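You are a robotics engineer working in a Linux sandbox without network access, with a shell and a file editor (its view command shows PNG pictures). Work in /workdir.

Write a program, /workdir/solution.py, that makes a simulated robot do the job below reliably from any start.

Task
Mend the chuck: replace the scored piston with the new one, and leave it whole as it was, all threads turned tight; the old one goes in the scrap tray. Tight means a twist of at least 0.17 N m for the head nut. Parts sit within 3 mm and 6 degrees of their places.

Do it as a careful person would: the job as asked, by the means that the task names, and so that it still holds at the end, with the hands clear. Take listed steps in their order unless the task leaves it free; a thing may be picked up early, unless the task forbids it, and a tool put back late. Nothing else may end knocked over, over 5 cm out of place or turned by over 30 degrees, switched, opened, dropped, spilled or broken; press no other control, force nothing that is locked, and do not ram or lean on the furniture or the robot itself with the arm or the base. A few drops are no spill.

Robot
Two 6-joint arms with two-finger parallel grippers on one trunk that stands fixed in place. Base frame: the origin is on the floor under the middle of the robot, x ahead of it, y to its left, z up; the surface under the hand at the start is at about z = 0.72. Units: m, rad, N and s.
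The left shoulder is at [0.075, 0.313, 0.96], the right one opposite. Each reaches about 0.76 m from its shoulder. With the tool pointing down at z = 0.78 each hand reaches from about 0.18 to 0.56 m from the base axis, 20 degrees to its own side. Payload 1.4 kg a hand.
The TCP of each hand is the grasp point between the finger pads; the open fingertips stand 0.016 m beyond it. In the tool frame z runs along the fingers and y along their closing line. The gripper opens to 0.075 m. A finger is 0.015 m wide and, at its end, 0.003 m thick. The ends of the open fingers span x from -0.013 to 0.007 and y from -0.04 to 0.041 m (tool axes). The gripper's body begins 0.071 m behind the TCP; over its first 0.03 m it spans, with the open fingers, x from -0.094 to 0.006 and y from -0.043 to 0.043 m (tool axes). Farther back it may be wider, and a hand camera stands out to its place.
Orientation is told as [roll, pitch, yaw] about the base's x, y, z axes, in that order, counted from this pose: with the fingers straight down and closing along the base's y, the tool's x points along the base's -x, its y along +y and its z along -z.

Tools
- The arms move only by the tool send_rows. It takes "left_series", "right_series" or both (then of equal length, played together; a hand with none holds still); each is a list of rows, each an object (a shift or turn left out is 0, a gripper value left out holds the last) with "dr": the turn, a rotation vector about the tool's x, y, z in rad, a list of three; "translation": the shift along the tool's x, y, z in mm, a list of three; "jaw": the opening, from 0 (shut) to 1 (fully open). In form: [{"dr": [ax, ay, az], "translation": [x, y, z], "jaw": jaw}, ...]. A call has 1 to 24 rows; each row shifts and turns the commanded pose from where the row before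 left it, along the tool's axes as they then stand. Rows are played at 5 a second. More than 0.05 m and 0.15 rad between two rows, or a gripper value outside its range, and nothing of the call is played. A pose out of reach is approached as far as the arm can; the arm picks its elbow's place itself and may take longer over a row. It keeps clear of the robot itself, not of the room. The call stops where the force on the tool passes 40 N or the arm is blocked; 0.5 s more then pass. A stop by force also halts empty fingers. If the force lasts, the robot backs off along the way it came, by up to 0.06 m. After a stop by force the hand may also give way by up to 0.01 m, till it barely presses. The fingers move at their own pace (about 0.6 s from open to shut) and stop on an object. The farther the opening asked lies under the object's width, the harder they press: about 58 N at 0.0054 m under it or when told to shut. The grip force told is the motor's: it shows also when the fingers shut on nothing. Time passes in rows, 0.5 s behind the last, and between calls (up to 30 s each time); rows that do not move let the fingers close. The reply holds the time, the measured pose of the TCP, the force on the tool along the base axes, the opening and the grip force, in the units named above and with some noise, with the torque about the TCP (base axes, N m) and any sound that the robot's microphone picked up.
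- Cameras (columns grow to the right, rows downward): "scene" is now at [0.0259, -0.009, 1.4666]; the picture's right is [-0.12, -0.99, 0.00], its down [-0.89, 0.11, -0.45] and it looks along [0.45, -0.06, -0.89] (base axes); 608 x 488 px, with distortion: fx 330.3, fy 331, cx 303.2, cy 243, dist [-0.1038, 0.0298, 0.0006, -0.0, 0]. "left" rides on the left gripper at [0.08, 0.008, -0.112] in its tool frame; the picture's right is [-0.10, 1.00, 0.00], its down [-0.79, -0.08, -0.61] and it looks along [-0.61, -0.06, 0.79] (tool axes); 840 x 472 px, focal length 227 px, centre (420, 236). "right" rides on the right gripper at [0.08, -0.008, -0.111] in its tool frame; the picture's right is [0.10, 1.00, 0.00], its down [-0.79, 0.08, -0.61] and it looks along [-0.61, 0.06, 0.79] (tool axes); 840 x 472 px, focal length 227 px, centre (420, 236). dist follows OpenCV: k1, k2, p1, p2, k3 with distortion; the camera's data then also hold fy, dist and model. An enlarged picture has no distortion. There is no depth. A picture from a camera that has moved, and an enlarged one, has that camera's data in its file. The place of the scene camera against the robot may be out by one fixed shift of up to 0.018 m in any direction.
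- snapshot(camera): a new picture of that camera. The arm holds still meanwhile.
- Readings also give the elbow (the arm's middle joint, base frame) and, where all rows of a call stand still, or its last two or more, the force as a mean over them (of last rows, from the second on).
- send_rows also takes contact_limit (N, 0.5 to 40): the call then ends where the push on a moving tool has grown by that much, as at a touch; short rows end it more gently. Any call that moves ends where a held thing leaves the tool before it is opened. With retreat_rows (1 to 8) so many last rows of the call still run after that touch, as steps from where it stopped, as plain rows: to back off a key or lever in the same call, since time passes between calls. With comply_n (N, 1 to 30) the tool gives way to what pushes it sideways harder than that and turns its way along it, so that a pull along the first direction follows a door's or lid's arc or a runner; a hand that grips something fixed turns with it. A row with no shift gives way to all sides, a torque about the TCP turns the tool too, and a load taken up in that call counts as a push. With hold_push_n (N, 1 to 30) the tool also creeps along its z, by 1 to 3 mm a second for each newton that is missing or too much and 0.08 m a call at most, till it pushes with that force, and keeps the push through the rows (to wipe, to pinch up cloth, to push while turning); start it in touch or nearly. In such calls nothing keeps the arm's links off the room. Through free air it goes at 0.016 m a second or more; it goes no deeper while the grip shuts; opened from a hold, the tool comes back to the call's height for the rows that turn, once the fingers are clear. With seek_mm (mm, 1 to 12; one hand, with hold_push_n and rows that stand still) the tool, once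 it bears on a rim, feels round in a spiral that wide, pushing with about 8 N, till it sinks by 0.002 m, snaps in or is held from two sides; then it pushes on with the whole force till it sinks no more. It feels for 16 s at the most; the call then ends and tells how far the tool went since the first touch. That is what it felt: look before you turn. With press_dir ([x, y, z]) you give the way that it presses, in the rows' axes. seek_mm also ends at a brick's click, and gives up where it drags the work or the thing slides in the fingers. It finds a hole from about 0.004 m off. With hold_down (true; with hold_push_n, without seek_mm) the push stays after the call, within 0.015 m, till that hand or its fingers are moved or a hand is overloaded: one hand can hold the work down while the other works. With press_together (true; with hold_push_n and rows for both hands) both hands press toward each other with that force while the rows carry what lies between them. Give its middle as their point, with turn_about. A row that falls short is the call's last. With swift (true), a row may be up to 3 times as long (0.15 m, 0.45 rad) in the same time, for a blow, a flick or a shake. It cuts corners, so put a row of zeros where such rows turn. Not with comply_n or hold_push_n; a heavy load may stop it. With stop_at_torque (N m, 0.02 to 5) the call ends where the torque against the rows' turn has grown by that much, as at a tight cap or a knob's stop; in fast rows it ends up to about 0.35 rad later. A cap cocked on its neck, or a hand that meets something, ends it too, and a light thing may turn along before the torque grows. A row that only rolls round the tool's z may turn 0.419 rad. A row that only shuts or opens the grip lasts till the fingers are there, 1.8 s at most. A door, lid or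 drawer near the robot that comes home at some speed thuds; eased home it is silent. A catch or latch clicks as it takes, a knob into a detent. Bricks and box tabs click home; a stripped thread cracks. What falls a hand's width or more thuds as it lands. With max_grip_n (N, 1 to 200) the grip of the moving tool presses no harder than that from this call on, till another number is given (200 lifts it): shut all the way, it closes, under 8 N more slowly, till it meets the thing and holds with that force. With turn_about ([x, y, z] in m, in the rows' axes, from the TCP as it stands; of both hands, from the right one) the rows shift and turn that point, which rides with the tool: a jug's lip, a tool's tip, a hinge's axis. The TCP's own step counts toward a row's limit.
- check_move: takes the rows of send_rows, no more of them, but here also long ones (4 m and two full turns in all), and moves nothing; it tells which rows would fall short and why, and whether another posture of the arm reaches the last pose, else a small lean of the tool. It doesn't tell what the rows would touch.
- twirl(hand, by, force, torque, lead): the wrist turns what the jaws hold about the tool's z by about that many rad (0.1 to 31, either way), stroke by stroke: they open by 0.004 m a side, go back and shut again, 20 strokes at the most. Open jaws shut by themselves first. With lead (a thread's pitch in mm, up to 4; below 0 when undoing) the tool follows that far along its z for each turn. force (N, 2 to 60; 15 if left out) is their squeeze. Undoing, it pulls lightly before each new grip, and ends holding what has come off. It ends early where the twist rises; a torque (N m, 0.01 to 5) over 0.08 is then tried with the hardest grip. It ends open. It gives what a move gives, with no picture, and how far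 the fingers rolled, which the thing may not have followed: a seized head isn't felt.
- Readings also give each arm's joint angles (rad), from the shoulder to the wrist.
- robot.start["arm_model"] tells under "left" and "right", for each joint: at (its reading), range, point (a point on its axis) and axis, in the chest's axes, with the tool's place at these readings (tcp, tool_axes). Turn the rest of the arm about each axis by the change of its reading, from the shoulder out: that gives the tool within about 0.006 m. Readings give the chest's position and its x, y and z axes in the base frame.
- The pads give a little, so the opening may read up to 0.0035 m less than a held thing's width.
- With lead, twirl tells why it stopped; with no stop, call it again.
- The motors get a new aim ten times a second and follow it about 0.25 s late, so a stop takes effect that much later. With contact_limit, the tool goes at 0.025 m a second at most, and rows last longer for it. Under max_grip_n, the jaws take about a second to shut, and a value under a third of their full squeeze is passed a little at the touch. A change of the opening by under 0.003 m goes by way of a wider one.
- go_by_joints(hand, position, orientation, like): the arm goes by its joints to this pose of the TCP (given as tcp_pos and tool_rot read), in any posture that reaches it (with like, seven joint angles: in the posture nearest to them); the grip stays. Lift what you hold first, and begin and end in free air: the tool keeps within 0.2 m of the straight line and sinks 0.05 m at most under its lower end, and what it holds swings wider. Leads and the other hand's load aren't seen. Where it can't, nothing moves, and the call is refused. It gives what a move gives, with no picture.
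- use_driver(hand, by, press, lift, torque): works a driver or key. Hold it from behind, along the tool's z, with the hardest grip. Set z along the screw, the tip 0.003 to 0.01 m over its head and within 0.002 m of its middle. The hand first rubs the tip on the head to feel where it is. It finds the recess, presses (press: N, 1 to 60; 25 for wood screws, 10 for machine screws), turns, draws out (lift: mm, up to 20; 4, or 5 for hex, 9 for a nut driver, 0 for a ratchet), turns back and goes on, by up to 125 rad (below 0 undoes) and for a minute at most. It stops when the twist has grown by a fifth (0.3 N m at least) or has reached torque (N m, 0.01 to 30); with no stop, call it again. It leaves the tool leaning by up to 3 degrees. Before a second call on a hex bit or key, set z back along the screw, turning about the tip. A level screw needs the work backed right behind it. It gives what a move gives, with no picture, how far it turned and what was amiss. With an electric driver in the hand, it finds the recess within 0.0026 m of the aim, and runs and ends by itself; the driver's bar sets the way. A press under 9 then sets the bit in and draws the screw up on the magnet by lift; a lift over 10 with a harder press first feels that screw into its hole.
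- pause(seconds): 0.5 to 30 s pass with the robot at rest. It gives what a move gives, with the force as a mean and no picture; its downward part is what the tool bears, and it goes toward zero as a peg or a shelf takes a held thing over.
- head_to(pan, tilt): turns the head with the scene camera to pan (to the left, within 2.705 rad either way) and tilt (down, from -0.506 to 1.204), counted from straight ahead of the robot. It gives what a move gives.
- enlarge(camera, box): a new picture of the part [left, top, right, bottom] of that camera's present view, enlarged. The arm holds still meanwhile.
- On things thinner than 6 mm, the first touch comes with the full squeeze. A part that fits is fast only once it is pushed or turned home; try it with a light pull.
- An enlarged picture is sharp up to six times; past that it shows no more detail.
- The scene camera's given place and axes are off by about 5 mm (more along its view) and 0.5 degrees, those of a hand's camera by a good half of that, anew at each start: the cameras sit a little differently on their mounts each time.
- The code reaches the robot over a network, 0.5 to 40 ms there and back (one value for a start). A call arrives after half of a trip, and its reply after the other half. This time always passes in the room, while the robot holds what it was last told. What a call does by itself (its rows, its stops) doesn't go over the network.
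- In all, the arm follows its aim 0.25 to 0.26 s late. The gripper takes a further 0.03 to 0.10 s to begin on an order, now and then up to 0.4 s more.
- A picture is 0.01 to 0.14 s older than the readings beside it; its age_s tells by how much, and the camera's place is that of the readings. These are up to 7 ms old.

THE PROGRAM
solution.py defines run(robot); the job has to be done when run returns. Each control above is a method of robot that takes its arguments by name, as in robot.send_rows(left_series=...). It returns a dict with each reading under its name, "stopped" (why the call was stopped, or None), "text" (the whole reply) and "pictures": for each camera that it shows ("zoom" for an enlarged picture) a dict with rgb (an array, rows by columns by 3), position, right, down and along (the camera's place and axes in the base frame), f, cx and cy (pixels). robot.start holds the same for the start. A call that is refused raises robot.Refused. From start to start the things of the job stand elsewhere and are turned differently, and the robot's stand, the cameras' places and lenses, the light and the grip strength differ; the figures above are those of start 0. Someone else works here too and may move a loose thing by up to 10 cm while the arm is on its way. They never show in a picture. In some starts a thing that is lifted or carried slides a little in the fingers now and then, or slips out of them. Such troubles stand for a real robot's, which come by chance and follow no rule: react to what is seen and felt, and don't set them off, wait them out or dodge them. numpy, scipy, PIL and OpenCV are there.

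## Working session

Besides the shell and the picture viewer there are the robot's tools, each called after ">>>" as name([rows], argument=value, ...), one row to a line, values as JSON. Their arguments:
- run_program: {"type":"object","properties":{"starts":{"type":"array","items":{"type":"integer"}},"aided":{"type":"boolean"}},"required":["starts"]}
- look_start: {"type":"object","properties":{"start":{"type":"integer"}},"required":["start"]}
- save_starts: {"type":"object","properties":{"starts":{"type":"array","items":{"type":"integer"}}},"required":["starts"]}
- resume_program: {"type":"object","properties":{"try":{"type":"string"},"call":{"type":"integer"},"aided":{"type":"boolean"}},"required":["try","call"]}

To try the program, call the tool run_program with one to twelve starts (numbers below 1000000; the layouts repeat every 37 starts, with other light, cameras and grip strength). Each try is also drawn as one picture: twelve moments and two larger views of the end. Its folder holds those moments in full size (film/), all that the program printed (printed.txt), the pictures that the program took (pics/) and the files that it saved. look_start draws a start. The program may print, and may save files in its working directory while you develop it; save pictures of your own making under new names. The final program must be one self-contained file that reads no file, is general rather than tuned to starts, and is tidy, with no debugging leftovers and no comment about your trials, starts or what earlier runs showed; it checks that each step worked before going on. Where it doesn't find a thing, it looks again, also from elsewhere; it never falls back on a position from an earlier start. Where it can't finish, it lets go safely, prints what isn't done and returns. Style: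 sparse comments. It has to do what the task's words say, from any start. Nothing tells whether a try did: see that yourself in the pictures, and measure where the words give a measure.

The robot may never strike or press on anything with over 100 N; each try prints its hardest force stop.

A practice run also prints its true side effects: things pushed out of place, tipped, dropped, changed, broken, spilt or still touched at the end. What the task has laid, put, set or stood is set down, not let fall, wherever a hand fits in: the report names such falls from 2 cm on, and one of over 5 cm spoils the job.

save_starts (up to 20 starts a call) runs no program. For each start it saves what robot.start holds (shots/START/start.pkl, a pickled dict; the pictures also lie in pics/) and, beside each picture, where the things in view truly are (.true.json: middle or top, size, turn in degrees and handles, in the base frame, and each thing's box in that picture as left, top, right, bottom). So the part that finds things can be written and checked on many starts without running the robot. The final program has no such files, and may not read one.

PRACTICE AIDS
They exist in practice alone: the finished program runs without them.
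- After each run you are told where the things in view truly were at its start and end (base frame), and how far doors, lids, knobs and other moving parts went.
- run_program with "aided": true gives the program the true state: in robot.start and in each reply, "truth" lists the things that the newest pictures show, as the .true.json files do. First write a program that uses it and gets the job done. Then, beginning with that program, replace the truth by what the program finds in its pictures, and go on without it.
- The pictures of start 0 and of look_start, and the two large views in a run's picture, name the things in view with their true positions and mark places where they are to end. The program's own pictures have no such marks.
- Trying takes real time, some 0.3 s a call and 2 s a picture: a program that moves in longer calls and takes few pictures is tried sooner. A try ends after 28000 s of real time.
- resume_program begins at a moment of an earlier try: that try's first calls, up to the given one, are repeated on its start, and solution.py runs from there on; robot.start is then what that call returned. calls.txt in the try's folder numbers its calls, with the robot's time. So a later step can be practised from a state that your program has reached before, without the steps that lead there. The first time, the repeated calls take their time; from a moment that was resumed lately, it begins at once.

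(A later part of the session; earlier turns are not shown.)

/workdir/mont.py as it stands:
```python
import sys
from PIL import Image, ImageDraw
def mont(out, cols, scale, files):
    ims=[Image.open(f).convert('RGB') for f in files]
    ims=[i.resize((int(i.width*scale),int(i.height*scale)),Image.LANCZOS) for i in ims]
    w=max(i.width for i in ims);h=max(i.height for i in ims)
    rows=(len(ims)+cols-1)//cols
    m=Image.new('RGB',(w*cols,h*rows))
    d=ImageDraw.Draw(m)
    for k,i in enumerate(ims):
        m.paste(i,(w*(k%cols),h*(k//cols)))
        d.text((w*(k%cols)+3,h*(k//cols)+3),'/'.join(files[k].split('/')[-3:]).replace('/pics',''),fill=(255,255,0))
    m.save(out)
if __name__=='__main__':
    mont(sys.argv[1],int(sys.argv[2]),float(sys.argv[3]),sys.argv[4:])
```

```bash
cd /workdir && cat src/g_job.py
```

```text
# ---------------------------------------------------------------- moving things about

def grip_of(part, lean, yaw=0.0):
    """The part's pose in the axes of a tool that holds it."""
    return inv(hand(UP * part.grip, yaw, lean))


class Hands(Bench):
    """Picks, carries and sets down parts, clear of everything else."""
    STAND = np.array([180.0, 915.0])

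    def other(self, arm):
        return self.arms[arm is self.arms[0]]

    def holder(self, part):
        return next((arm for arm in self.arms if arm.part is part), None)

    def clash(self, points, things):
        """How far these points would reach into the margin round a thing, the robot's stand or unknown ground."""
        depths = [thing.depth_of(points).max() + 8 for thing in things]
        depths.append((self.STAND - points[:, ::2]).min(1).max())
        depths.append(np.minimum(lookup(self.blocked, points), TABLE + 280 - points[:, 2]).max())
        return max(0.0, *depths)

    def crowding(self, arm, q):
        """How far in this posture the wrist comes too near to unknown ground, or the robot to itself."""
        tool, joints, _ = arm.chain.frames(q)
        wrist, points = joints[3:], apply(tool, HAND)
        itself = max(155 - norm(wrist - self.other(arm).rest[:3, 3]).min(), 100 - norm(points - joints[1]).min(),
                     (self.STAND - points[:, ::2]).min(1).max() - 7)
        return max(0.0, 3 * itself, *np.minimum(lookup(self.blocked, wrist) + 60, TABLE + 280 - wrist[:, 2]))

    def above(self, arm, T, rise):
        """The pose that much higher, or as high as the arm has room to go."""
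        q = arm.joints_for(T)
        most = np.inf if q is None else self.crowding(arm, q) + 25
        for height in np.arange(rise, 0, -6):
            q = arm.joints_for(raised(T, height))
            if q is not None and arm.chain.room(q) > DEG and self.crowding(arm, q) < most:
                return raised(T, height)
        return T

    def travel(self, arm, goal, jaw=None):
        """Go up, across and down to a pose, no higher than the things in the way ask for."""
        load = apply(arm.part.in_hand, arm.part.hull[::3]) if arm.part else np.zeros((0, 3))
        shape = np.vstack([HAND + SPREAD * max(arm.width, jaw or 0), load])
        things, pace, best = self.things(arm.part), 13 if arm.part else 30, None
        short = norm(gap(goal, arm.T)[:2]) < 20
        for level in TABLE + np.array([0] * int(short) + [60, 90, 120, 132, 150, 180, 230, 280]):
            ends = [self.above(arm, T, level - apply(T, shape)[:, 2].min()) for T in (arm.T, goal)]
            up, down = arm.line([ends[0]], 20), arm.line([goal], 15, start=ends[1])
            across = arm.arc(up[-1], down[0], pace)
            swept = [(q, apply(arm.true_pose(q), shape)) for q in np.linspace(across[0], across[-1], len(across) * pace // 13)]
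            depth = sum(max(self.clash(points, things), TABLE + 14 - points[:, 2].min()) + self.crowding(arm, q) / 3 for q, points in swept)
            if best is None or depth < best[0] - 5:
                best = depth, up + across[1:] + down[1:]
            if best[0] < 5:
                break
        print('  travel', arm.side, goal[:3, 3].round(), 'level', level, 'clash', round(best[0]), len(best[1]))  #D
        arm.parked = False
        mishap(self, arm, eased(best[1]))  #D
        arm.steer(eased(best[1]), jaw=jaw)
        arm.settle(goal, 10)

    def park(self, arm):
        if not arm.parked:
            up = arm.line([self.above(arm, arm.T, TABLE + 190 - arm.T[2, 3])], 25)
            arm.steer(eased(up + arm.arc(up[-1], arm.joints_for(arm.rest))[1:]))
            if not arm.part:
                arm.jaws(OPEN, max_grip_n=200)
            arm.parked = True

    def park_both(self):
        for arm in self.arms:
            self.park(arm)

    def view_of(self, arm, place, height, turn, lean):
        """A pose from which the hand sees a place, if it has one: farther back, higher or less turned where it must be."""
        bearing = arm.bearing(place)
        for most, higher, back in product((1, 0.5), (0, 70, 140), range(20, 400, 20)):
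            tip = np.r_[place[:2] - back * np.array([np.cos(bearing), np.sin(bearing)]), TABLE + height + higher]
            tip[0] = max(tip[0], self.STAND[0] + 80)
            view = hand(tip, bearing + turn * DEG * min(most, 60 / back), (lean + min(back / 10, 20)) * DEG)
            if self.clash(apply(view, HAND + SPREAD * OPEN), self.things(arm.part)) < 12 and self.strain(arm, view) < 0.7:
                return view
        return None

    def face(self, arm, place, *view):
        """Go to a view of a place; tells whether the camera finds the chuck from there."""
        goal = self.view_of(arm, place, *view)
        if goal is not None:
            self.travel(arm, goal, jaw=OPEN)
        return goal is not None and self.fix(arm)

    def wake(self, arm):
        """Clear the way for an arm and, the first time, find where its camera and its hand truly are."""
        self.park(self.other(arm))
        if arm.sighted:
            return
        reach = norm(GRID - arm.chain.points[0][:2])
        plain = inset(self.bare & ~self.shadow(self.things(), 0)) * (reach < 470) * (GRID[..., 0] > 350)
        for at in peaks(plain, 80, 4):
            yaw = arm.bearing(np.r_[at, 0])
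            self.travel(arm, hand((*(at - 70 * np.array([np.cos(yaw), np.sin(yaw)])), TABLE + 150), yaw))
            if arm.find_mount():
                break
        views = ((175, 0, 10), (150, 45, 0), (150, -45, 0), (140, 0, 32), (140, 80, 10), (160, -20, 20))
        if sum(self.face(arm, self.chuck.T[:3, 3], *view) for view in views) < 3:
            raise Trouble(f"the {arm.side} hand's camera does not find the chuck")
        arm.sighted = True

    def strain(self, arm, *poses):
        """A cost for how near, at these poses, the joints come to their ends and the arm to what is round it."""
        cost, q = 0.0, None
        for T in poses:
            q = arm.joints_for(T, q)
            if q is None:
                return np.inf
            room, crowding = arm.chain.room(q) / DEG, self.crowding(arm, q)
            cost = max(cost, max(0, 8 - room) ** 2 / 6 + crowding ** 2 / 15 if room > 1 and crowding < 45 else np.inf)
        return cost

    def stance(self, arm, part, T, in_hand):
        """What it costs to hold a part at this pose, and for a round part that stands the turn of that pose which costs least."""
        on_chuck = self.chuck.covers(T[:3, 3])
        top = max(apply(t.T, t.corners())[:, 2].max() for t in self.stack() if t is not part)
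        rise = top + 10 - T[2, 3] if on_chuck else 45
        things = self.things(part, *(self.stack() if on_chuck else ()))
        beside = [thing for thing in things if not thing.covers(T[:3, 3])]
        bearing, best = arm.bearing(T[:3, 3]), (np.inf, None)
        yaws = sorted(range(-100, 101, 20), key=abs) if part.round and tilt_of(T) < 3 * DEG else []
        for turned in [upright(T[:3, 3], bearing + yaw * DEG) for yaw in yaws] or [T]:
            tool = turned @ inv(in_hand)
            cost = abs(wrap(heading(tool) - bearing))
            if cost < best[0]:
                cost += self.clash(apply(tool, HAND + SPREAD * (part.span + 16)), beside) / 2
            if cost < best[0]:
                cost += self.strain(arm, raised(tool, rise), tool) if scrapes(tool, part.span + 16, things) < 5 else np.inf
            if cost < best[0]:
                best = cost, turned
        return best

    def plan(self, arm, part, *poses, leans=None):
        """The cost of the best grip with which an arm gets a part to all of these poses, and that grip."""
        best = (np.inf, None)
        for k, lean in enumerate(leans or part.leans):
            for yaw in (0,) if part.round else (0, np.pi):
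                if k < best[0]:
                    grip = grip_of(part, lean, yaw)
                    best = cheapest([best, (k + sum(self.stance(arm, part, T, grip)[0] for T in poses), grip)])
        return best

    def tool_at(self, arm, part, T, in_hand):
        """The pose of a tool that holds a part at this place."""
        T = None if in_hand is None else self.stance(arm, part, T, in_hand)[1]
        if T is None:
            raise Trouble(f'the {arm.side} hand cannot hold the {part.name} there')
        return T @ inv(in_hand)

    def free_spot(self, part, near, arms, cost, patience=np.inf):
        """The pose on bare table, close to a point and to these arms, that suits a cost best."""
        free = self.bare.copy()
        for thing in self.things(part) + [place for owner, place in self.kept.items() if owner is not part]:
            free &= thing.depth_of(np.dstack([GRID, np.full(free.shape, thing.T[2, 3] + 1)])) < 0
        room, edge = inset(free), inset(self.bare)
        reach = np.max([norm(GRID - arm.chain.points[0][:2]) for arm in arms], 0)
        outline = np.array([(x, y, 0) for x in np.linspace(part.low[0], part.high[0], 5) for y in (part.low[1], 0, part.high[1])])
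        spots = []
        for at in GRID[::4, ::4][((room > 35) & (reach < 600))[::4, ::4]]:
            for turn in turns(1 if part.round else 8, 2 * np.pi):
                T = upright((*at, TABLE), yaw_of(self.chuck.T)) @ turn
                clear = lookup(room, apply(T, outline)).min()
                if clear > 22:
                    risk = max(0, 40 - clear) / 8 + max(0, (130 if part.round else 80) - lookup(edge, apply(T, outline)).min()) / 20
                    stretch = max(0, (lookup(reach, at) - 440) / 9 if part.round else (lookup(reach, at) - 400) / 15)
                    spots.append((norm(at - near[:2]) / 40 + risk + stretch, T))
        best, tried = (np.inf, None), 0
        for base, T in sorted(spots, key=lambda spot: spot[0]):
            if base + 1.5 < best[0] and tried < patience:
                best = cheapest([best, (base + cost(T), T)])
                tried += best[1] is not None
        if best[1] is None:
            raise Trouble(f'there is no free place for the {part.name}')
        print('  spot', part.name, apply(inv(self.chuck.T), best[1][:3, 3]), round(best[0], 1))  #D
        return best[1]

    def clamp(self, arm, part, force=200):
        arm.jaws(0, max_grip_n=force)
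        if not part.fills(arm):
            show(arm, 'MISSED')  #D
            raise part.lost('is not between the fingers')

    def hold(self, arm, part, in_hand):
        arm.part, part.seated, part.in_hand = part, False, in_hand.copy()
        part.in_hand[1, 3] -= apply(in_hand, UP * part.waist)[1]
        if part.round:
            part.in_hand = part.in_hand @ upright((0, 0, 0), np.arctan2(-in_hand[1, 0], in_hand[1, 1]))

    def release(self, arm):
        part = arm.give_up()
        arm.go(arm.T)
        arm.jaws(part.span + 14)

    def pick(self, arm, part, grip):
        """Take a loose part from where it stands."""
        self.wake(arm)
        hover = part.high[2] - part.grip + 18
        for _ in range(4):
            tool = self.tool_at(arm, part, part.T, grip)
            self.travel(arm, raised(tool, hover), jaw=part.width + 20)
            self.fix(arm)
            if not (self.see(arm, part, 20) or self.see(arm, part, 110)):
                raise part.lost('is not where it was')
            if norm(gap(part.T, tool @ grip)[:2]) < 6:
                break
        if part.round:
            part.T = upright(part.T[:3, 3], yaw_of(tool @ grip))
        tool = part.T @ inv(grip)
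        arm.settle(raised(tool, hover - 12), 1.5)
        arm.settle(raised(tool, max(0, 4 - part.grip)), 0.8, pace=6)
        if part.grip < 4:
            arm.go(raised(tool, -2), pace=2)
        self.clamp(arm, part)
        self.hold(arm, part, inv(arm.T) @ part.T)
        arm.go(raised(arm.T, 20), pace=6)
        self.see_held(arm)

    def set_down(self, arm, T):
        """Lower the held part until the table or a tray bears it, and let go."""
        part = arm.part
        self.travel(arm, raised(self.tool_at(arm, part, T, part.in_hand), 20))
        self.see_held(arm)
        self.fix(arm)
        tool = (upright(T[:3, 3], yaw_of(arm.T @ part.in_hand)) if part.round and tilt_of(T) < 3 * DEG else T) @ inv(part.in_hand)
        arm.settle(raised(tool, 10), 2, tries=2)
        for depth in range(5, 26, 5):
            arm.go(raised(tool, -depth), pace=3)
            show(arm, 'put %.1f' % (arm.T[2, 3] - tool[2, 3]))  #D
            if arm.T[2, 3] > tool[2, 3] - depth + 3:
                break
        if arm.T[2, 3] > tool[2, 3] + 10:
            self.bare &= norm(GRID - T[:2, 3]) > 20
            raise Trouble(f'something is in the way of the {part.name}')
        self.release(arm)
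        arm.go(backed(arm.T, part.high[2] - part.grip + 18), pace=8)

    def put(self, arm, T):
        part = arm.part
        self.set_down(arm, T)
        part.stands_at(upright(self.floor_at(part.T[:3, 3]), part.yaw))
        if not self.see(arm, part, 15):
            raise part.lost('does not stand where it was put')

    def bring(self, part, goal, arms, leans=None):
        """Get a part into the fingers of one of these arms, with a grip that suits its goal; by way of the table if need be."""
        def to_goal(arm, *poses):
            return self.plan(arm, part, *poses, goal, leans=leans)

        taker = min(arms, key=lambda arm: to_goal(arm)[0])
        giver, limit = self.holder(part), to_goal(taker)[0] + 5
        if limit == np.inf:
            raise Trouble(f'no hand gets the {part.name} to its place')
        if giver in arms and self.stance(giver, part, goal, part.in_hand)[0] < limit:
            return giver
        if not giver:
            giver = min(self.arms, key=lambda arm: self.plan(arm, part, part.T)[0])
            cost, grip, arm = cheapest((*to_goal(arm, part.T), arm) for arm in arms)
            print('BRING', part.name, cost, limit, arm.side)  #D
            if cost < limit + self.plan(giver, part, part.T)[0]:
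                self.pick(arm, part, grip)
                return arm
            self.pick(giver, part, self.plan(giver, part, part.T)[1])
        between_us = (giver.chain.points[0] + taker.chain.points[0]) / 2 + (280, 0, 0)
        self.put(giver, self.free_spot(part, between_us, (giver, taker),
                                       lambda T: self.stance(giver, part, T, part.in_hand)[0] + to_goal(taker, T)[0] - limit + 5))
        self.pick(taker, part, to_goal(taker, part.T)[1])
        return taker


# ---------------------------------------------------------------- parts gone astray

class Rescue(Hands):
    """Finds a part that has fallen or been moved, and stands it where it can be picked as usual."""

    def inspect(self, part, places):
        """The best match of a part at one of these places, seen close up from three sides."""
        middle, shots = np.mean(places, 0), []
        arm = min(self.arms, key=lambda arm: norm(arm.chain.points[0] - middle) + 120 * (arm is not self.arm))
        self.wake(arm)
        for turn in (-75, 75, 0):
< truncated lines 291-378 >
...i))

        def cost(spot):
            now, T = best_turn(spot)
            return now if T is None else now + self.best_hold(part, T, holds, [arm])[0]

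        print('LAY', part.name, part.best_lay(part.in_hand, part.span)[0], 'cpu %.0f' % time.process_time())  #D
        self.set_down(arm, best_turn(self.free_spot(part, arm.T[:3, 3], [arm], cost, 15))[1])
        part.forget()

    def is_handy(self, part):
        """Whether a loose part stands where a hand can pick it as usual."""
        place = part.T[:3, 3]
        if tilt_of(part.T) > 3 * DEG or abs(place[2] - self.floor_at(place)[2]) > 6 or self.chuck.covers(place, part.high[1] + 8):
            return False
        part.stands_at(upright(self.floor_at(place), yaw_of(part.T)))
        part.span = part.width
        return any(self.plan(arm, part, part.T)[0] < 20 for arm in self.arms)

    def locate(self, part):
        """See to it that a part is on the chuck, in the usual grip, or stands handy."""
        for _ in range(6):
            if part.astray and self.holder(part):
                self.lay_down(self.holder(part))
            if part.T is None:
                self.search(part)
                print('FOUND', len(self.robot.log), part.name, apply(part.T, part.middle), tilt_of(part.T) / DEG); truth(self.robot, part.name.split()[-1])  #D
            part.astray = not (part.seated or self.holder(part) or self.is_handy(part))
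            if not part.astray:
                part.span = part.width
                return
            self.grab(part)
        raise Trouble(f'the {part.name} does not come to stand')

    def locate_scrap(self):
        if self.scrap.T is None:
            self.park_both()
            if not self.find_tray(self.scrap, self.surveys()):
                raise Trouble('the scrap tray is not in sight')


# ---------------------------------------------------------------- the repair

class Repair(Rescue):
    PITCH, THREAD = 1.0, 6.1 * 2 * np.pi
    # Well over the 0.17 N m asked for, as the joints' friction shows in the reading.
    TWIST = 0.42

    def lift_off(self, part):
        """Draw a part up off the chuck; in stages, as fingers that lose it would shut on the piston's stem."""
        arm = self.arm
        grip = self.plan(arm, part, part.T)[1]
        tool, rise = self.tool_at(arm, part, part.T, grip), TABLE + self.chuck.high[2] + 9 - part.T[2, 3]
        self.travel(arm, raised(tool, rise - part.grip), jaw=part.width + 14)
        self.fix(arm)
        arm.settle(raised(tool, rise - part.grip - 5), 1.5)
        arm.settle(raised(tool, 5), 1.5)
        self.fix(arm)
        arm.settle(raised(tool, -1.0 * (part is self.gasket)), 0.7)
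        self.clamp(arm, part)
        self.hold(arm, part, inv(arm.T) @ tool @ grip)
        stages = [raised(arm.T, min(height, rise)) for height in (12, 24, rise)]
        for stage in stages:
            arm.go(stage, pace=4)
        arm.settle(stages[-1], 5)
        self.see_held(arm)

    def aside(self, part, cost):
        middle = self.chuck.T[:3, 3]
        return self.free_spot(part, middle + 0.12 * (self.arm.chain.points[0] - middle), [self.arm], cost)

    def keep_place(self, part):
        """Keep a place on the table free for a large part, before the small ones take the room."""
        grip, place = self.plan(self.arm, part, part.T)[1], Thing(part.name, part.solids)
        place.T = self.aside(part, lambda T: self.stance(self.arm, part, T, grip)[0])
        self.kept[part] = place

    def height(self, seat):
        """How far the held part is above its seat."""
        return (self.arm.T @ self.arm.part.in_hand)[2, 3] - seat[2, 3]

    def line_up(self, seat, attempt):
        """The tool's pose for seating the held part, which is brought just over where it engages; later attempts feel round that place."""
        arm, part = self.arm, self.arm.part
        if attempt == 0:
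            self.travel(arm, raised(seat, part.entry + 14) @ inv(part.in_hand))
            self.see_held(arm)
        arm.settle(raised(seat, part.entry + 5) @ inv(part.in_hand), 1.2)
        self.see_held(arm)
        self.fix(arm)
        seat = pose(0.7 * np.sqrt(max(0, attempt - 1)) * np.array([np.cos(2.4 * attempt), np.sin(2.4 * attempt), 0])) @ seat
        seat = bias(self, seat, attempt)  #D
        arm.settle(raised(seat, part.entry + 2) @ inv(part.in_hand), 0.45)
        print('  lined up', len(self.robot.log), gap(arm.T @ part.in_hand, seat) / U)  #D
        return seat @ inv(part.in_hand)

    def feel_round(self, tool):
        """Circle ever wider while the part bears lightly on the rim."""
        self.arm.go(*[pose(k / 4 * np.array([np.cos(0.8 * k), np.sin(0.8 * k), 0])) @ tool for k in range(1, 24)], tool)

    def insert(self, part):
        """Lower the held part on to the chuck and press it home."""
        arm = self.arm
        seat = self.tool_at(arm, part, self.seat_of(part), part.in_hand) @ part.in_hand
        for attempt in range(10):
            tool = self.line_up(seat, attempt)
            arm.go(raised(tool, part.entry - 9), pace=2)
            show(arm, 'entered %.1f' % (self.height(seat) - part.entry))  #D
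            if self.height(seat) > part.entry - 5:
                self.feel_round(raised(tool, part.entry - 8))
                show(arm, 'felt %.1f' % (self.height(seat) - part.entry))  #D
            if self.height(seat) > part.entry - 4:
                continue
            arm.go(raised(tool, -2), pace=4)
            arm.go(arm.T, arm.T, arm.T, push=5)
            show(arm, 'pressed %.1f' % self.height(seat))  #D
            if self.height(seat) < 1.8:
                break
        else:
            raise Trouble(f'the {part.name} does not go on to its seat')
        self.release(arm)
        part.T, part.seated = self.seat_of(part), True
        arm.go(raised(arm.T, self.chuck.high[2] + 10 - part.seat[2] - part.grip), pace=8)

    def sweep(self, nut):
        """The lean of the hand, and its first and last yaw, for the longest stroke round a stud."""
        stud, best = self.seat_of(nut)[:3, 3], (0.5, None)
        for lean in nut.leans:
            first = None
            for yaw in self.arm.bearing(stud) + np.radians(range(-126, 127, 6)):
                if self.arm.room(hand(stud + UP * 32, yaw, lean), hand(stud + UP * 8, yaw, lean)) < 5.5 * DEG:
                    first = None
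                    continue
                first = yaw if first is None else first
                if yaw - first - 1.5 * lean > best[0]:
                    best = yaw - first - 1.5 * lean, (lean, first, yaw)
        if best[1] is None:
            raise Trouble('a stud is out of reach')
        print('SWEEP', np.degrees(best[1]))  #D
        return best[1]

    def turn(self, start, stud, angle, heights, **options):
        """Swing the hand from a pose round the stud, rising by these heights on the way."""
        t = np.linspace(0, 1, int(abs(angle) / 0.37) + 2)[1:]
        rise = np.interp(t, np.linspace(0, 1, len(heights)), heights)
        poses = [upright(stud + UP * h, angle * k) @ pose(-stud) @ start for k, h in zip(t, rise)]
        self.arm.go(*poses, spin=0.41, swift=True, **options)

    def take_hold(self, nut, yaw, lean, force=200, look=False):
        """Shut the fingers on a nut that is on its stud, with the hand at this yaw."""
        arm, stud = self.arm, self.seat_of(nut)[:3, 3]
        tool = hand(stud + UP * 11, yaw, lean)
        if norm(apply(arm.T, UP * TIP) - stud) < 25:
            arm.jaws(44, max_grip_n=200)
            now = arm.bearing(stud) + wrap(heading(arm.T) - arm.bearing(stud))
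            self.turn(hand(stud + UP * 11, now, lean), stud, yaw - now, (7, 7, 7, 7, 0))
        else:
            self.travel(arm, raised(tool, 21), jaw=44)
            look = True
        if look:
            self.fix(arm)
        arm.settle(tool, 1.0)
        self.clamp(arm, nut, force)
        return tool

    def unscrew(self, nut):
        """Undo a nut under a light pull, stroke by stroke, until it comes off in the fingers."""
        arm, stud = self.arm, self.seat_of(nut)[:3, 3]
        lean, first, last = self.sweep(nut)
        for _ in np.arange(0, 2 * self.THREAD, last - first):
            tool = self.take_hold(nut, first, lean)
            level, in_hand = arm.T[2, 3], inv(arm.T) @ upright(stud + UP * 6, first)
            self.turn(tool, stud, last - first, (0, 10, 10, 10))
            print('  undone %.2f rise %.1f' % (_ / 2 / np.pi, arm.T[2, 3] - level))  #D
            if arm.T[2, 3] - level > 4:
                arm.go(hand(stud + UP * 30, last, lean))
            if arm.T[2, 3] - level > 12:
                self.hold(arm, nut, in_hand)
                self.see_held(arm)
                return
        raise Trouble('a nut does not come off')

    def start_thread(self, nut):
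        """Put a nut on its stud and turn it until it stands a pull."""
        arm, stud = self.arm, self.seat_of(nut)[:3, 3]
        lean, first, last = self.sweep(nut)
        self.bring(nut, self.seat_of(nut), [arm], [lean])
        seat = upright(stud, last)
        for attempt in range(10):
            tool = self.line_up(seat, attempt)
            arm.go(raised(tool, nut.entry - 5), pace=2)
            arm.go(arm.T, arm.T, push=4)
            show(arm, 'on stud %.1f' % self.height(seat))  #D
            self.turn(raised(tool, self.height(seat)), stud, first - last, (0, -1), push=4)
            level = self.height(seat)
            show(arm, 'started %.1f' % level)  #D
            arm.go(raised(arm.T, 9), pace=3)
            show(arm, 'pulled %.1f' % (self.height(seat) - level)); truth(self.robot, 'nut')  #D
            if self.height(seat) - level < 4:
                self.release(arm)
                nut.T, nut.seated = raised(seat, 3), True
                return
            self.turn(arm.T, stud, last - first, (3, 3))
        raise Trouble('a nut does not catch its thread')

    def twist(self, stud, drag):
        """Turn a gripped nut on by small steps; tells the twist that it bore, beyond the wrist's own drag."""
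        arm, twists, most = self.arm, [0.0], 0.0
        while most < self.TWIST and len(twists) <= (32 if most > 0.08 else 10):
            arm.play([upright(stud, -2 * DEG) @ pose(-stud) @ arm.aim], rest=2)
            twists.append(arm.moment[2] - drag)
            most = max(most, np.median(twists[-3:]))
        print('  TWIST', len(self.robot.log), round(drag, 2), np.round(twists, 2), gap(arm.aim, arm.read)[5] / DEG)  #D
        arm.go(arm.T)
        return most

    def tighten(self, nut):
        """Run a nut down in a grip that slips once it is snug, then twist it tight in the hardest grip."""
        arm, stud = self.arm, self.seat_of(nut)[:3, 3]
        lean, first, last = self.sweep(nut)
        drags = []
        for turned in np.arange(2 * (last - first), 2 * self.THREAD, last - first):
            self.turn(self.take_hold(nut, last, lean, 12), stud, first - last, (0, 0))
            drags.append(arm.moment[2])
            if turned > self.THREAD + 1:
                nut.T = self.seat_of(nut)
                self.take_hold(nut, (first + last) / 2 + 0.5, lean, look=True)
                if self.twist(stud, np.clip(np.median(drags), 0.1, 0.15)) > 0.75 * self.TWIST:
                    arm.jaws(44)
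                    arm.go(raised(arm.T, 20))
                    return
        raise Trouble('a nut does not come tight')

    def look_round(self):
        self.park_both()
        self.find_chuck()
        self.arm = min(self.arms, key=lambda arm: norm(arm.chain.points[0] - self.chuck.T[:3, 3]))
        self.find_tray(self.stock, [self.survey])
        self.locate_scrap()
        self.find_standing(self.new)
        self.map_table()
        self.keep_place(self.gasket)
        self.keep_place(self.head)

    def take_off(self, part):
        self.locate(part)
        if part.seated:
            self.wake(self.arm)
            (self.unscrew if part in self.nuts else self.lift_off)(part)
        if self.holder(part):
            self.put(self.arm, self.aside(part, lambda T: self.stance(self.arm, part, T, part.in_hand)[0]))
        self.kept.pop(part, None)

    def scrap_piston(self, part):
        self.locate_scrap()
        self.locate(part)
        if part.seated:
            self.wake(self.arm)
            self.lift_off(part)
        arm = self.bring(part, raised(self.scrap.T, 4), self.arms)
        self.travel(arm, raised(self.tool_at(arm, part, raised(self.scrap.T, 4), part.in_hand), 45))
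        if not (self.see(arm, self.scrap, 24) or self.see(arm, self.scrap, 110)):
            raise self.scrap.lost('is not where it was')
        self.put(arm, raised(self.scrap.T, 4))

    def put_on(self, part):
        self.locate(part)
        if part in self.nuts:
            if not part.seated:
                self.start_thread(part)
            self.tighten(part)
        else:
            if part.seated and not self.is_home(part):
                self.lift_off(part)
            if not part.seated:
                self.bring(part, self.seat_of(part), [self.arm])
                self.insert(part)
        self.fix(self.arm)
        if not (self.see_on_chuck(self.arm, part) and self.is_home(part)):
            raise part.lost('does not sit in its place')

    def regroup(self):
        """After a step has failed, ease the hands and open the empty ones."""
        for arm in self.arms:
            if not arm.parked:
                arm.play(between(arm.aim, arm.read, 10, 0.1), rest=3)
                if not arm.part and arm.squeeze > 3:
                    arm.jaws(arm.width + 16, max_grip_n=200)

    def persist(self, step, *parts):
        """Try a step until it works; tells whether it did."""
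        for attempt in range(6):
            try:
                if attempt or step == self.let_go:
                    self.regroup()
                step(*parts)
                return True
            except (Trouble, self.robot.Refused) as trouble:
                print(f'Trouble: {trouble}.')
                print('TROUBLE', len(self.robot.log)); truth(self.robot, '')  #D
        return False

    def steps(self):
        return [('find the things', self.look_round),
                *[(f'take off the {part.name}', self.take_off, part) for part in (*self.nuts, self.head, self.bush, self.gasket)],
                ('scrap the scored piston', self.scrap_piston, self.old),
                *[(f'fit the {part.name}', self.put_on, part) for part in (self.new, self.gasket, self.bush, self.head, *self.nuts[::-1])],
                ('clear the hands', self.park_both)]

    def let_go(self):
        """Leave what is held on the chuck if it is engaged there, else on the table, and clear the hands."""
        for arm in self.arms:
            if arm.part and norm(gap(arm.part.T, self.seat_of(arm.part))[:3]) < arm.part.entry - 2:
                self.release(arm)
            elif arm.part:
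                self.lay_down(arm)
        self.park_both()
```

```bash
cd /workdir && sed -n 284,382p src/g_job.py; cat src/h_run.py
```

```text
    def inspect(self, part, places):
        """The best match of a part at one of these places, seen close up from three sides."""
        middle, shots = np.mean(places, 0), []
        arm = min(self.arms, key=lambda arm: norm(arm.chain.points[0] - middle) + 120 * (arm is not self.arm))
        self.wake(arm)
        for turn in (-75, 75, 0):
            self.face(arm, middle, 145, turn, 22)
            shots.append(arm.look([place + (0.8 * part.size + 24) * np.r_[sign, up] for place in places for sign in SIGNS for up in (0, 0.8)]))
        shots = [shot for shot in shots if shot]
        keep(self, 'i%d' % len(self.robot.log), part, places, [(s.rgb, s.f, s.centre, s.T, np.packbits(s.hidden)) for s in shots], self.robot.truth)  #D
        best = self.make_out(shots, part, places)  #D
        print('INSPECT', len(self.robot.log), len(places), middle, '%.2f' % best.merit, 'cpu %.0f' % time.process_time()); return best  #D
        return self.make_out(shots, part, places)

    def search(self, part):
        """Look for a part on its seat, where something new shows on the table, and behind the things there."""
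        if self.chuck.covers(part.last, 40):
            self.wake(self.arm)
            self.face(self.arm, self.seat_of(part)[:3, 3], 145, 0, 0)
            if self.see_on_chuck(self.arm, part):
                return
        self.park_both()
        best = NO_MATCH
        for places in self.whereabouts(part):
            if best.merit < 0.53:
                best = better(best, self.inspect(part, places))
        if best.merit < 0.42:
            raise Trouble(f'the {part.name} is not in sight')
        part.T = best.T

    def best_hold(self, part, T, holds, arms):
        """The cost of the best of these holds on a part at this pose, with the arm, the grip and its width."""
        things, best = self.things(part), (np.inf, None, None, None)
        rise = TABLE + 125 - T[2, 3] if self.chuck.covers(T[:3, 3], 40) else 45
        for base, in_hand, span in holds:
            if base >= best[0]:
                break
            tool = T @ inv(in_hand)
            scrape = max(scrapes(backed(tool, away), span + 13, things) for away in (0, 15))
            for arm in arms if scrape < 4 else ():
                cost = base + 1.5 * scrape + (3 if arm.parked else norm(gap(tool, arm.T)[3:]) / 2)
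                cost += self.clash(apply(tool, HAND + SPREAD * span), ()) / 4
                if cost < best[0]:
                    best = cheapest([best, (cost + self.strain(arm, raised(tool, rise), tool), arm, in_hand, span)])
        return best

    def check_lying(self, arm, part):
        """Measure anew where a part lies, if this hand sees enough of it."""
        shot = arm.look(apply(part.T, part.corners(24)))
        if shot:
            fit = self.match(shot, part, [part.T[:3, 3]], [pose(axes=part.T[:3, :3])], 16, stiffness((30, 30, 0.05), (0.3, 0.3, 20)))
            if fit.merit > 0.4 and fit.count > 45:
                part.T = fit.T

    def grab(self, part):
        """Take up a part however it lies."""
        for attempt in range(5):
            cost, arm, in_hand, span = self.best_hold(part, part.T, part.holds(part.T), self.arms)
            if not arm:
                raise part.lost('lies where no hand gets hold of it')
            tool = part.T @ inv(in_hand)
            print('GRAB', part.name, 'cost %.1f' % cost, arm.side, span, 'z axis', tool[:3, 2], 'y axis', tool[:3, 1], 'lay', part.best_lay(in_hand, span)[0])  #D
            hover = backed(tool, 35)
            if scrapes(hover, span + 35, self.things(part)):
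                hover = self.above(arm, hover, TABLE + 135 - hover[2, 3])
            if attempt and norm(gap(hover, arm.T)[:2]) < 15 and norm(gap(hover, arm.T)[3:]) < 0.4:
                break
            self.wake(arm)
            self.travel(arm, hover, jaw=span + 13)
            self.fix(arm)
            self.check_lying(arm, part)
        else:
            raise part.lost('does not lie still')
        arm.jaws(span + 13)
        for goal, within in ((hover, 1.5), (backed(tool, 35), 2), (backed(tool, 14), 1)):
            arm.settle(goal, within)
        arm.settle(tool, 1.5, tries=3, pace=4)
        part.span = span
        self.clamp(arm, part)
        self.hold(arm, part, inv(arm.T) @ part.T)
        rise = TABLE + 115 - apply(part.T, part.hull)[:, 2].min() if self.clash(apply(part.T, part.hull), [self.chuck]) else 0
        arm.go(self.above(arm, arm.T, max(rise, 20)), pace=5)
        self.see_held(arm)

    def lay_down(self, arm):
        """Set the held part on a free place, as nearly standing as the grip allows and so that it can be taken again."""
        part = arm.part
        lay = part.best_lay(part.in_hand, part.span)[1]
        if lay is None:
            raise Trouble(f'the {part.name} cannot be set down from this grip')
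        holds = part.holds(lay)

        def best_turn(spot):
            return cheapest(self.stance(arm, part, spot @ turn @ lay, part.in_hand) for turn in turns(12, 2 * np.pi))

        def cost(spot):
            now, T = best_turn(spot)
            return now if T is None else now + self.best_hold(part, T, holds, [arm])[0]
def run(robot):
    repair = Repair(robot)
    steps = repair.steps()
    for k, (name, *step) in enumerate(steps):
        print('STEP', k, name, 'call', len(robot.log), 'cpu %.0f' % time.process_time()); k and keep(repair, 's%d' % (k - 1))  #D
        if not repair.persist(*step):
            print('Not done:', '; '.join(left[0] for left in steps[k:]))
            repair.persist(repair.let_go)
            return
        print('Done:', name)
```

```bash
cd /workdir && grep -n "Trouble\|TROUBLE\|FOUND\|MISHAP\|STEP" runs/027_start11/printed.txt | head -70; cat pic.py; cat di.py
```

```text
import sys,pickle,glob,subprocess
run='runs/'+sys.argv[1]
log=pickle.load(open(run+'/log.pkl','rb')); n=[l[0] for l in log if l and l[1]=='enlarge']
F=sorted(glob.glob(run+'/pics/*_zoom.png'),key=lambda f:int(f.split('/')[-1].split('_')[0]))
if len(n)!=len(F): print('count',len(n),len(F))
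m=dict(zip(n,F))
subprocess.run(['python3','mont.py','/tmp/m.png',sys.argv[2],sys.argv[3]]+[m[int(a)] for a in sys.argv[4:]])
from mock import *
np.set_printoptions(precision=1,suppress=True,linewidth=200)
SP={}
def case(run,n):
    if run not in SP: SP[run]=m.Spy(Tape(run))
    j,part,places,S,truth=m.again(SP[run],'%s/i%d'%(run,n)); shots=[]
    for rgb,f,c,T,h in S:
        s=m.Shot(dict(rgb=rgb,f=f,cx=c[0]+.5,cy=c[1]+.5),T); s.hidden=np.unpackbits(h)[:s.hidden.size].reshape(s.hidden.shape); shots.append(s)
    fresh=m.Repair(SP[run])
    for a,b in zip(j.parts,fresh.parts):
        for k in('solids','bulk','hull','fitted','lays','tips','low','high','middle'): setattr(a,k,getattr(b,k))
    return j,part,places,shots,truth
def cases(pat='024_*'):
    return sorted((f.split('/')[1],int(f.split('/i')[1][:-4])) for f in glob.glob('runs/%s/i*.pkl'%pat))
def crop(s,at,r,size=300,outl=()):
    c=s.project(at); k=s.f/apply(inv(s.T),at)[2]; z=size/(2*r*k)
    M=np.array([[z,0,size/2-z*c[0]],[0,z,size/2-z*c[1]]]); im=cv2.warpAffine(s.rgb,M,(size,size),flags=cv2.INTER_CUBIC)
    for o,col in zip(outl,((0,255,0),(255,0,255))):
        for p in o.pixels: cv2.circle(im,tuple(np.round(M@np.r_[p,1]).astype(int).tolist()),1,col,-1)
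    return im
def sheet(ims,cols,path='/tmp/m.png'):
    h,w=max(i.shape[0] for i in ims),max(i.shape[1] for i in ims); S=np.zeros((h*((len(ims)-1)//cols+1),w*cols,3),np.uint8)
    for k,i in enumerate(ims): S[k//cols*h:k//cols*h+i.shape[0],k%cols*w:k%cols*w+i.shape[1]]=i
    Image.fromarray(S).save(path)
def quiet(f,*a,**k):
    with contextlib.redirect_stdout(io.StringIO()): return f(*a,**k)
```

```bash
cd /workdir && ls runs/027_start11 | head -60; cat rs.py; python3 rs.py 027_start11 | tail -60 | cut -c1-220
```

```text
calls.txt
film
film.png
i1000.pkl
i1010.pkl
i1022.pkl
i1032.pkl
i1042.pkl
i1060.pkl
i1070.pkl
i1082.pkl
i1092.pkl
i1102.pkl
i1112.pkl
i1122.pkl
i1132.pkl
i1142.pkl
i1154.pkl
i1164.pkl
i1174.pkl
i1184.pkl
i1197.pkl
i1207.pkl
i1219.pkl
i289.pkl
i323.pkl
i361.pkl
i533.pkl
i583.pkl
i593.pkl
i605.pkl
i615.pkl
i626.pkl
i638.pkl
i650.pkl
i660.pkl
i670.pkl
i680.pkl
i692.pkl
i704.pkl
i714.pkl
i726.pkl
i744.pkl
i754.pkl
i764.pkl
i774.pkl
i787.pkl
i797.pkl
i807.pkl
i817.pkl
i827.pkl
i837.pkl
i847.pkl
i857.pkl
i869.pkl
i879.pkl
i889.pkl
i908.pkl
i918.pkl
i928.pkl
import sys,re,ast
def view(run,keys,lo=0,hi=1e9):
    name=''; prev=None; n=0
    for l in open('/workdir/runs/%s/out.txt'%run):
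        s=l.strip()
        m=re.match(r'(?:fix|see|held|match|sits|TROUBLE|INJECT|FOUND) (\d+)',s)
        if m: n=int(m[1])
        if s.startswith(('INJECT','Trouble')): name=next((w for w in('nut','bush','gasket','scored','new','jaw head') if w in s),name)
        if not lo<=n<=hi: continue
        if s.startswith('TRUTH'):
            if not(prev or '').startswith(('TROUBLE','FOUND')): continue
            s='   true '+' '.join('%s y%d t%d'%([int(round(1000*v)) for v in t[1]],t[2],t[3]) for t in ast.literal_eval(s[6:]) if name in t[0] and t[1])
            if s==view.last: continue
            view.last=s
        elif not s.startswith(keys): prev=s; continue
        prev=s; print(re.sub(r'(\d\d\.\d)\d+',r'\1',re.sub(' +',' ',s))[:170])
view.last=''
K=('INJECT','Trouble','FOUND','GRAB','LAY','CRASH')
a=sys.argv
view(a[1],K+tuple(a[4:]),*map(int,a[2:4]))
INJECT 268 jaw head [460.3 -85.4 865.6] 7 25
Trouble: the jaw head has slipped.
 true [439, -42, 737] y-165 t180
FOUND 289 jaw head [439.2 -41.7 736.3] 179.9
GRAB jaw head cost 0.3 right 45 z axis [ 0.58 0.16 -0.8 ] y axis [-0.26 0.97 -0. ] lay 16
GRAB jaw head cost 0.1 right 45 z axis [ 0.58 0.16 -0.8 ] y axis [-0.26 0.97 0. ] lay 16
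LAY jaw head 16 cpu 57
FOUND 323 jaw head [385.0 -21.4 776.1] 89.9
 true [385, -22, 776] y135 t90
GRAB jaw head cost 0.8 right 45 z axis [-0.29 0.28 -0.91] y axis [0.7 0.72 0. ] lay 2
GRAB jaw head cost 0.0 right 45 z axis [-0.29 0.28 -0.91] y axis [0.7 0.72 0. ] lay 2
LAY jaw head 2 cpu 91
FOUND 361 jaw head [374.4 -52.0 736.9] 0.0035099068652000294
 true [375, -52, 737] y-165 t0
Trouble: something is in the way of the right hand.
Trouble: something is in the way of the right hand.
INJECT 515 guide bush [ 479.5 -261.9 862.8] 11 28
Trouble: the guide bush has slipped.
 true [464, -293, 727] y-99 t0
FOUND 533 guide bush [ 465.3 -293.8 728.1] 0.0015515343558940597
Trouble: the guide bush does not sit in its place.
 true [505, -112, 795] y-116 t0
Trouble: the guide bush is not in sight.
 true 
Trouble: the guide bush is not in sight.
Trouble: the guide bush is not in sight.
Trouble: the guide bush is not in sight.
```

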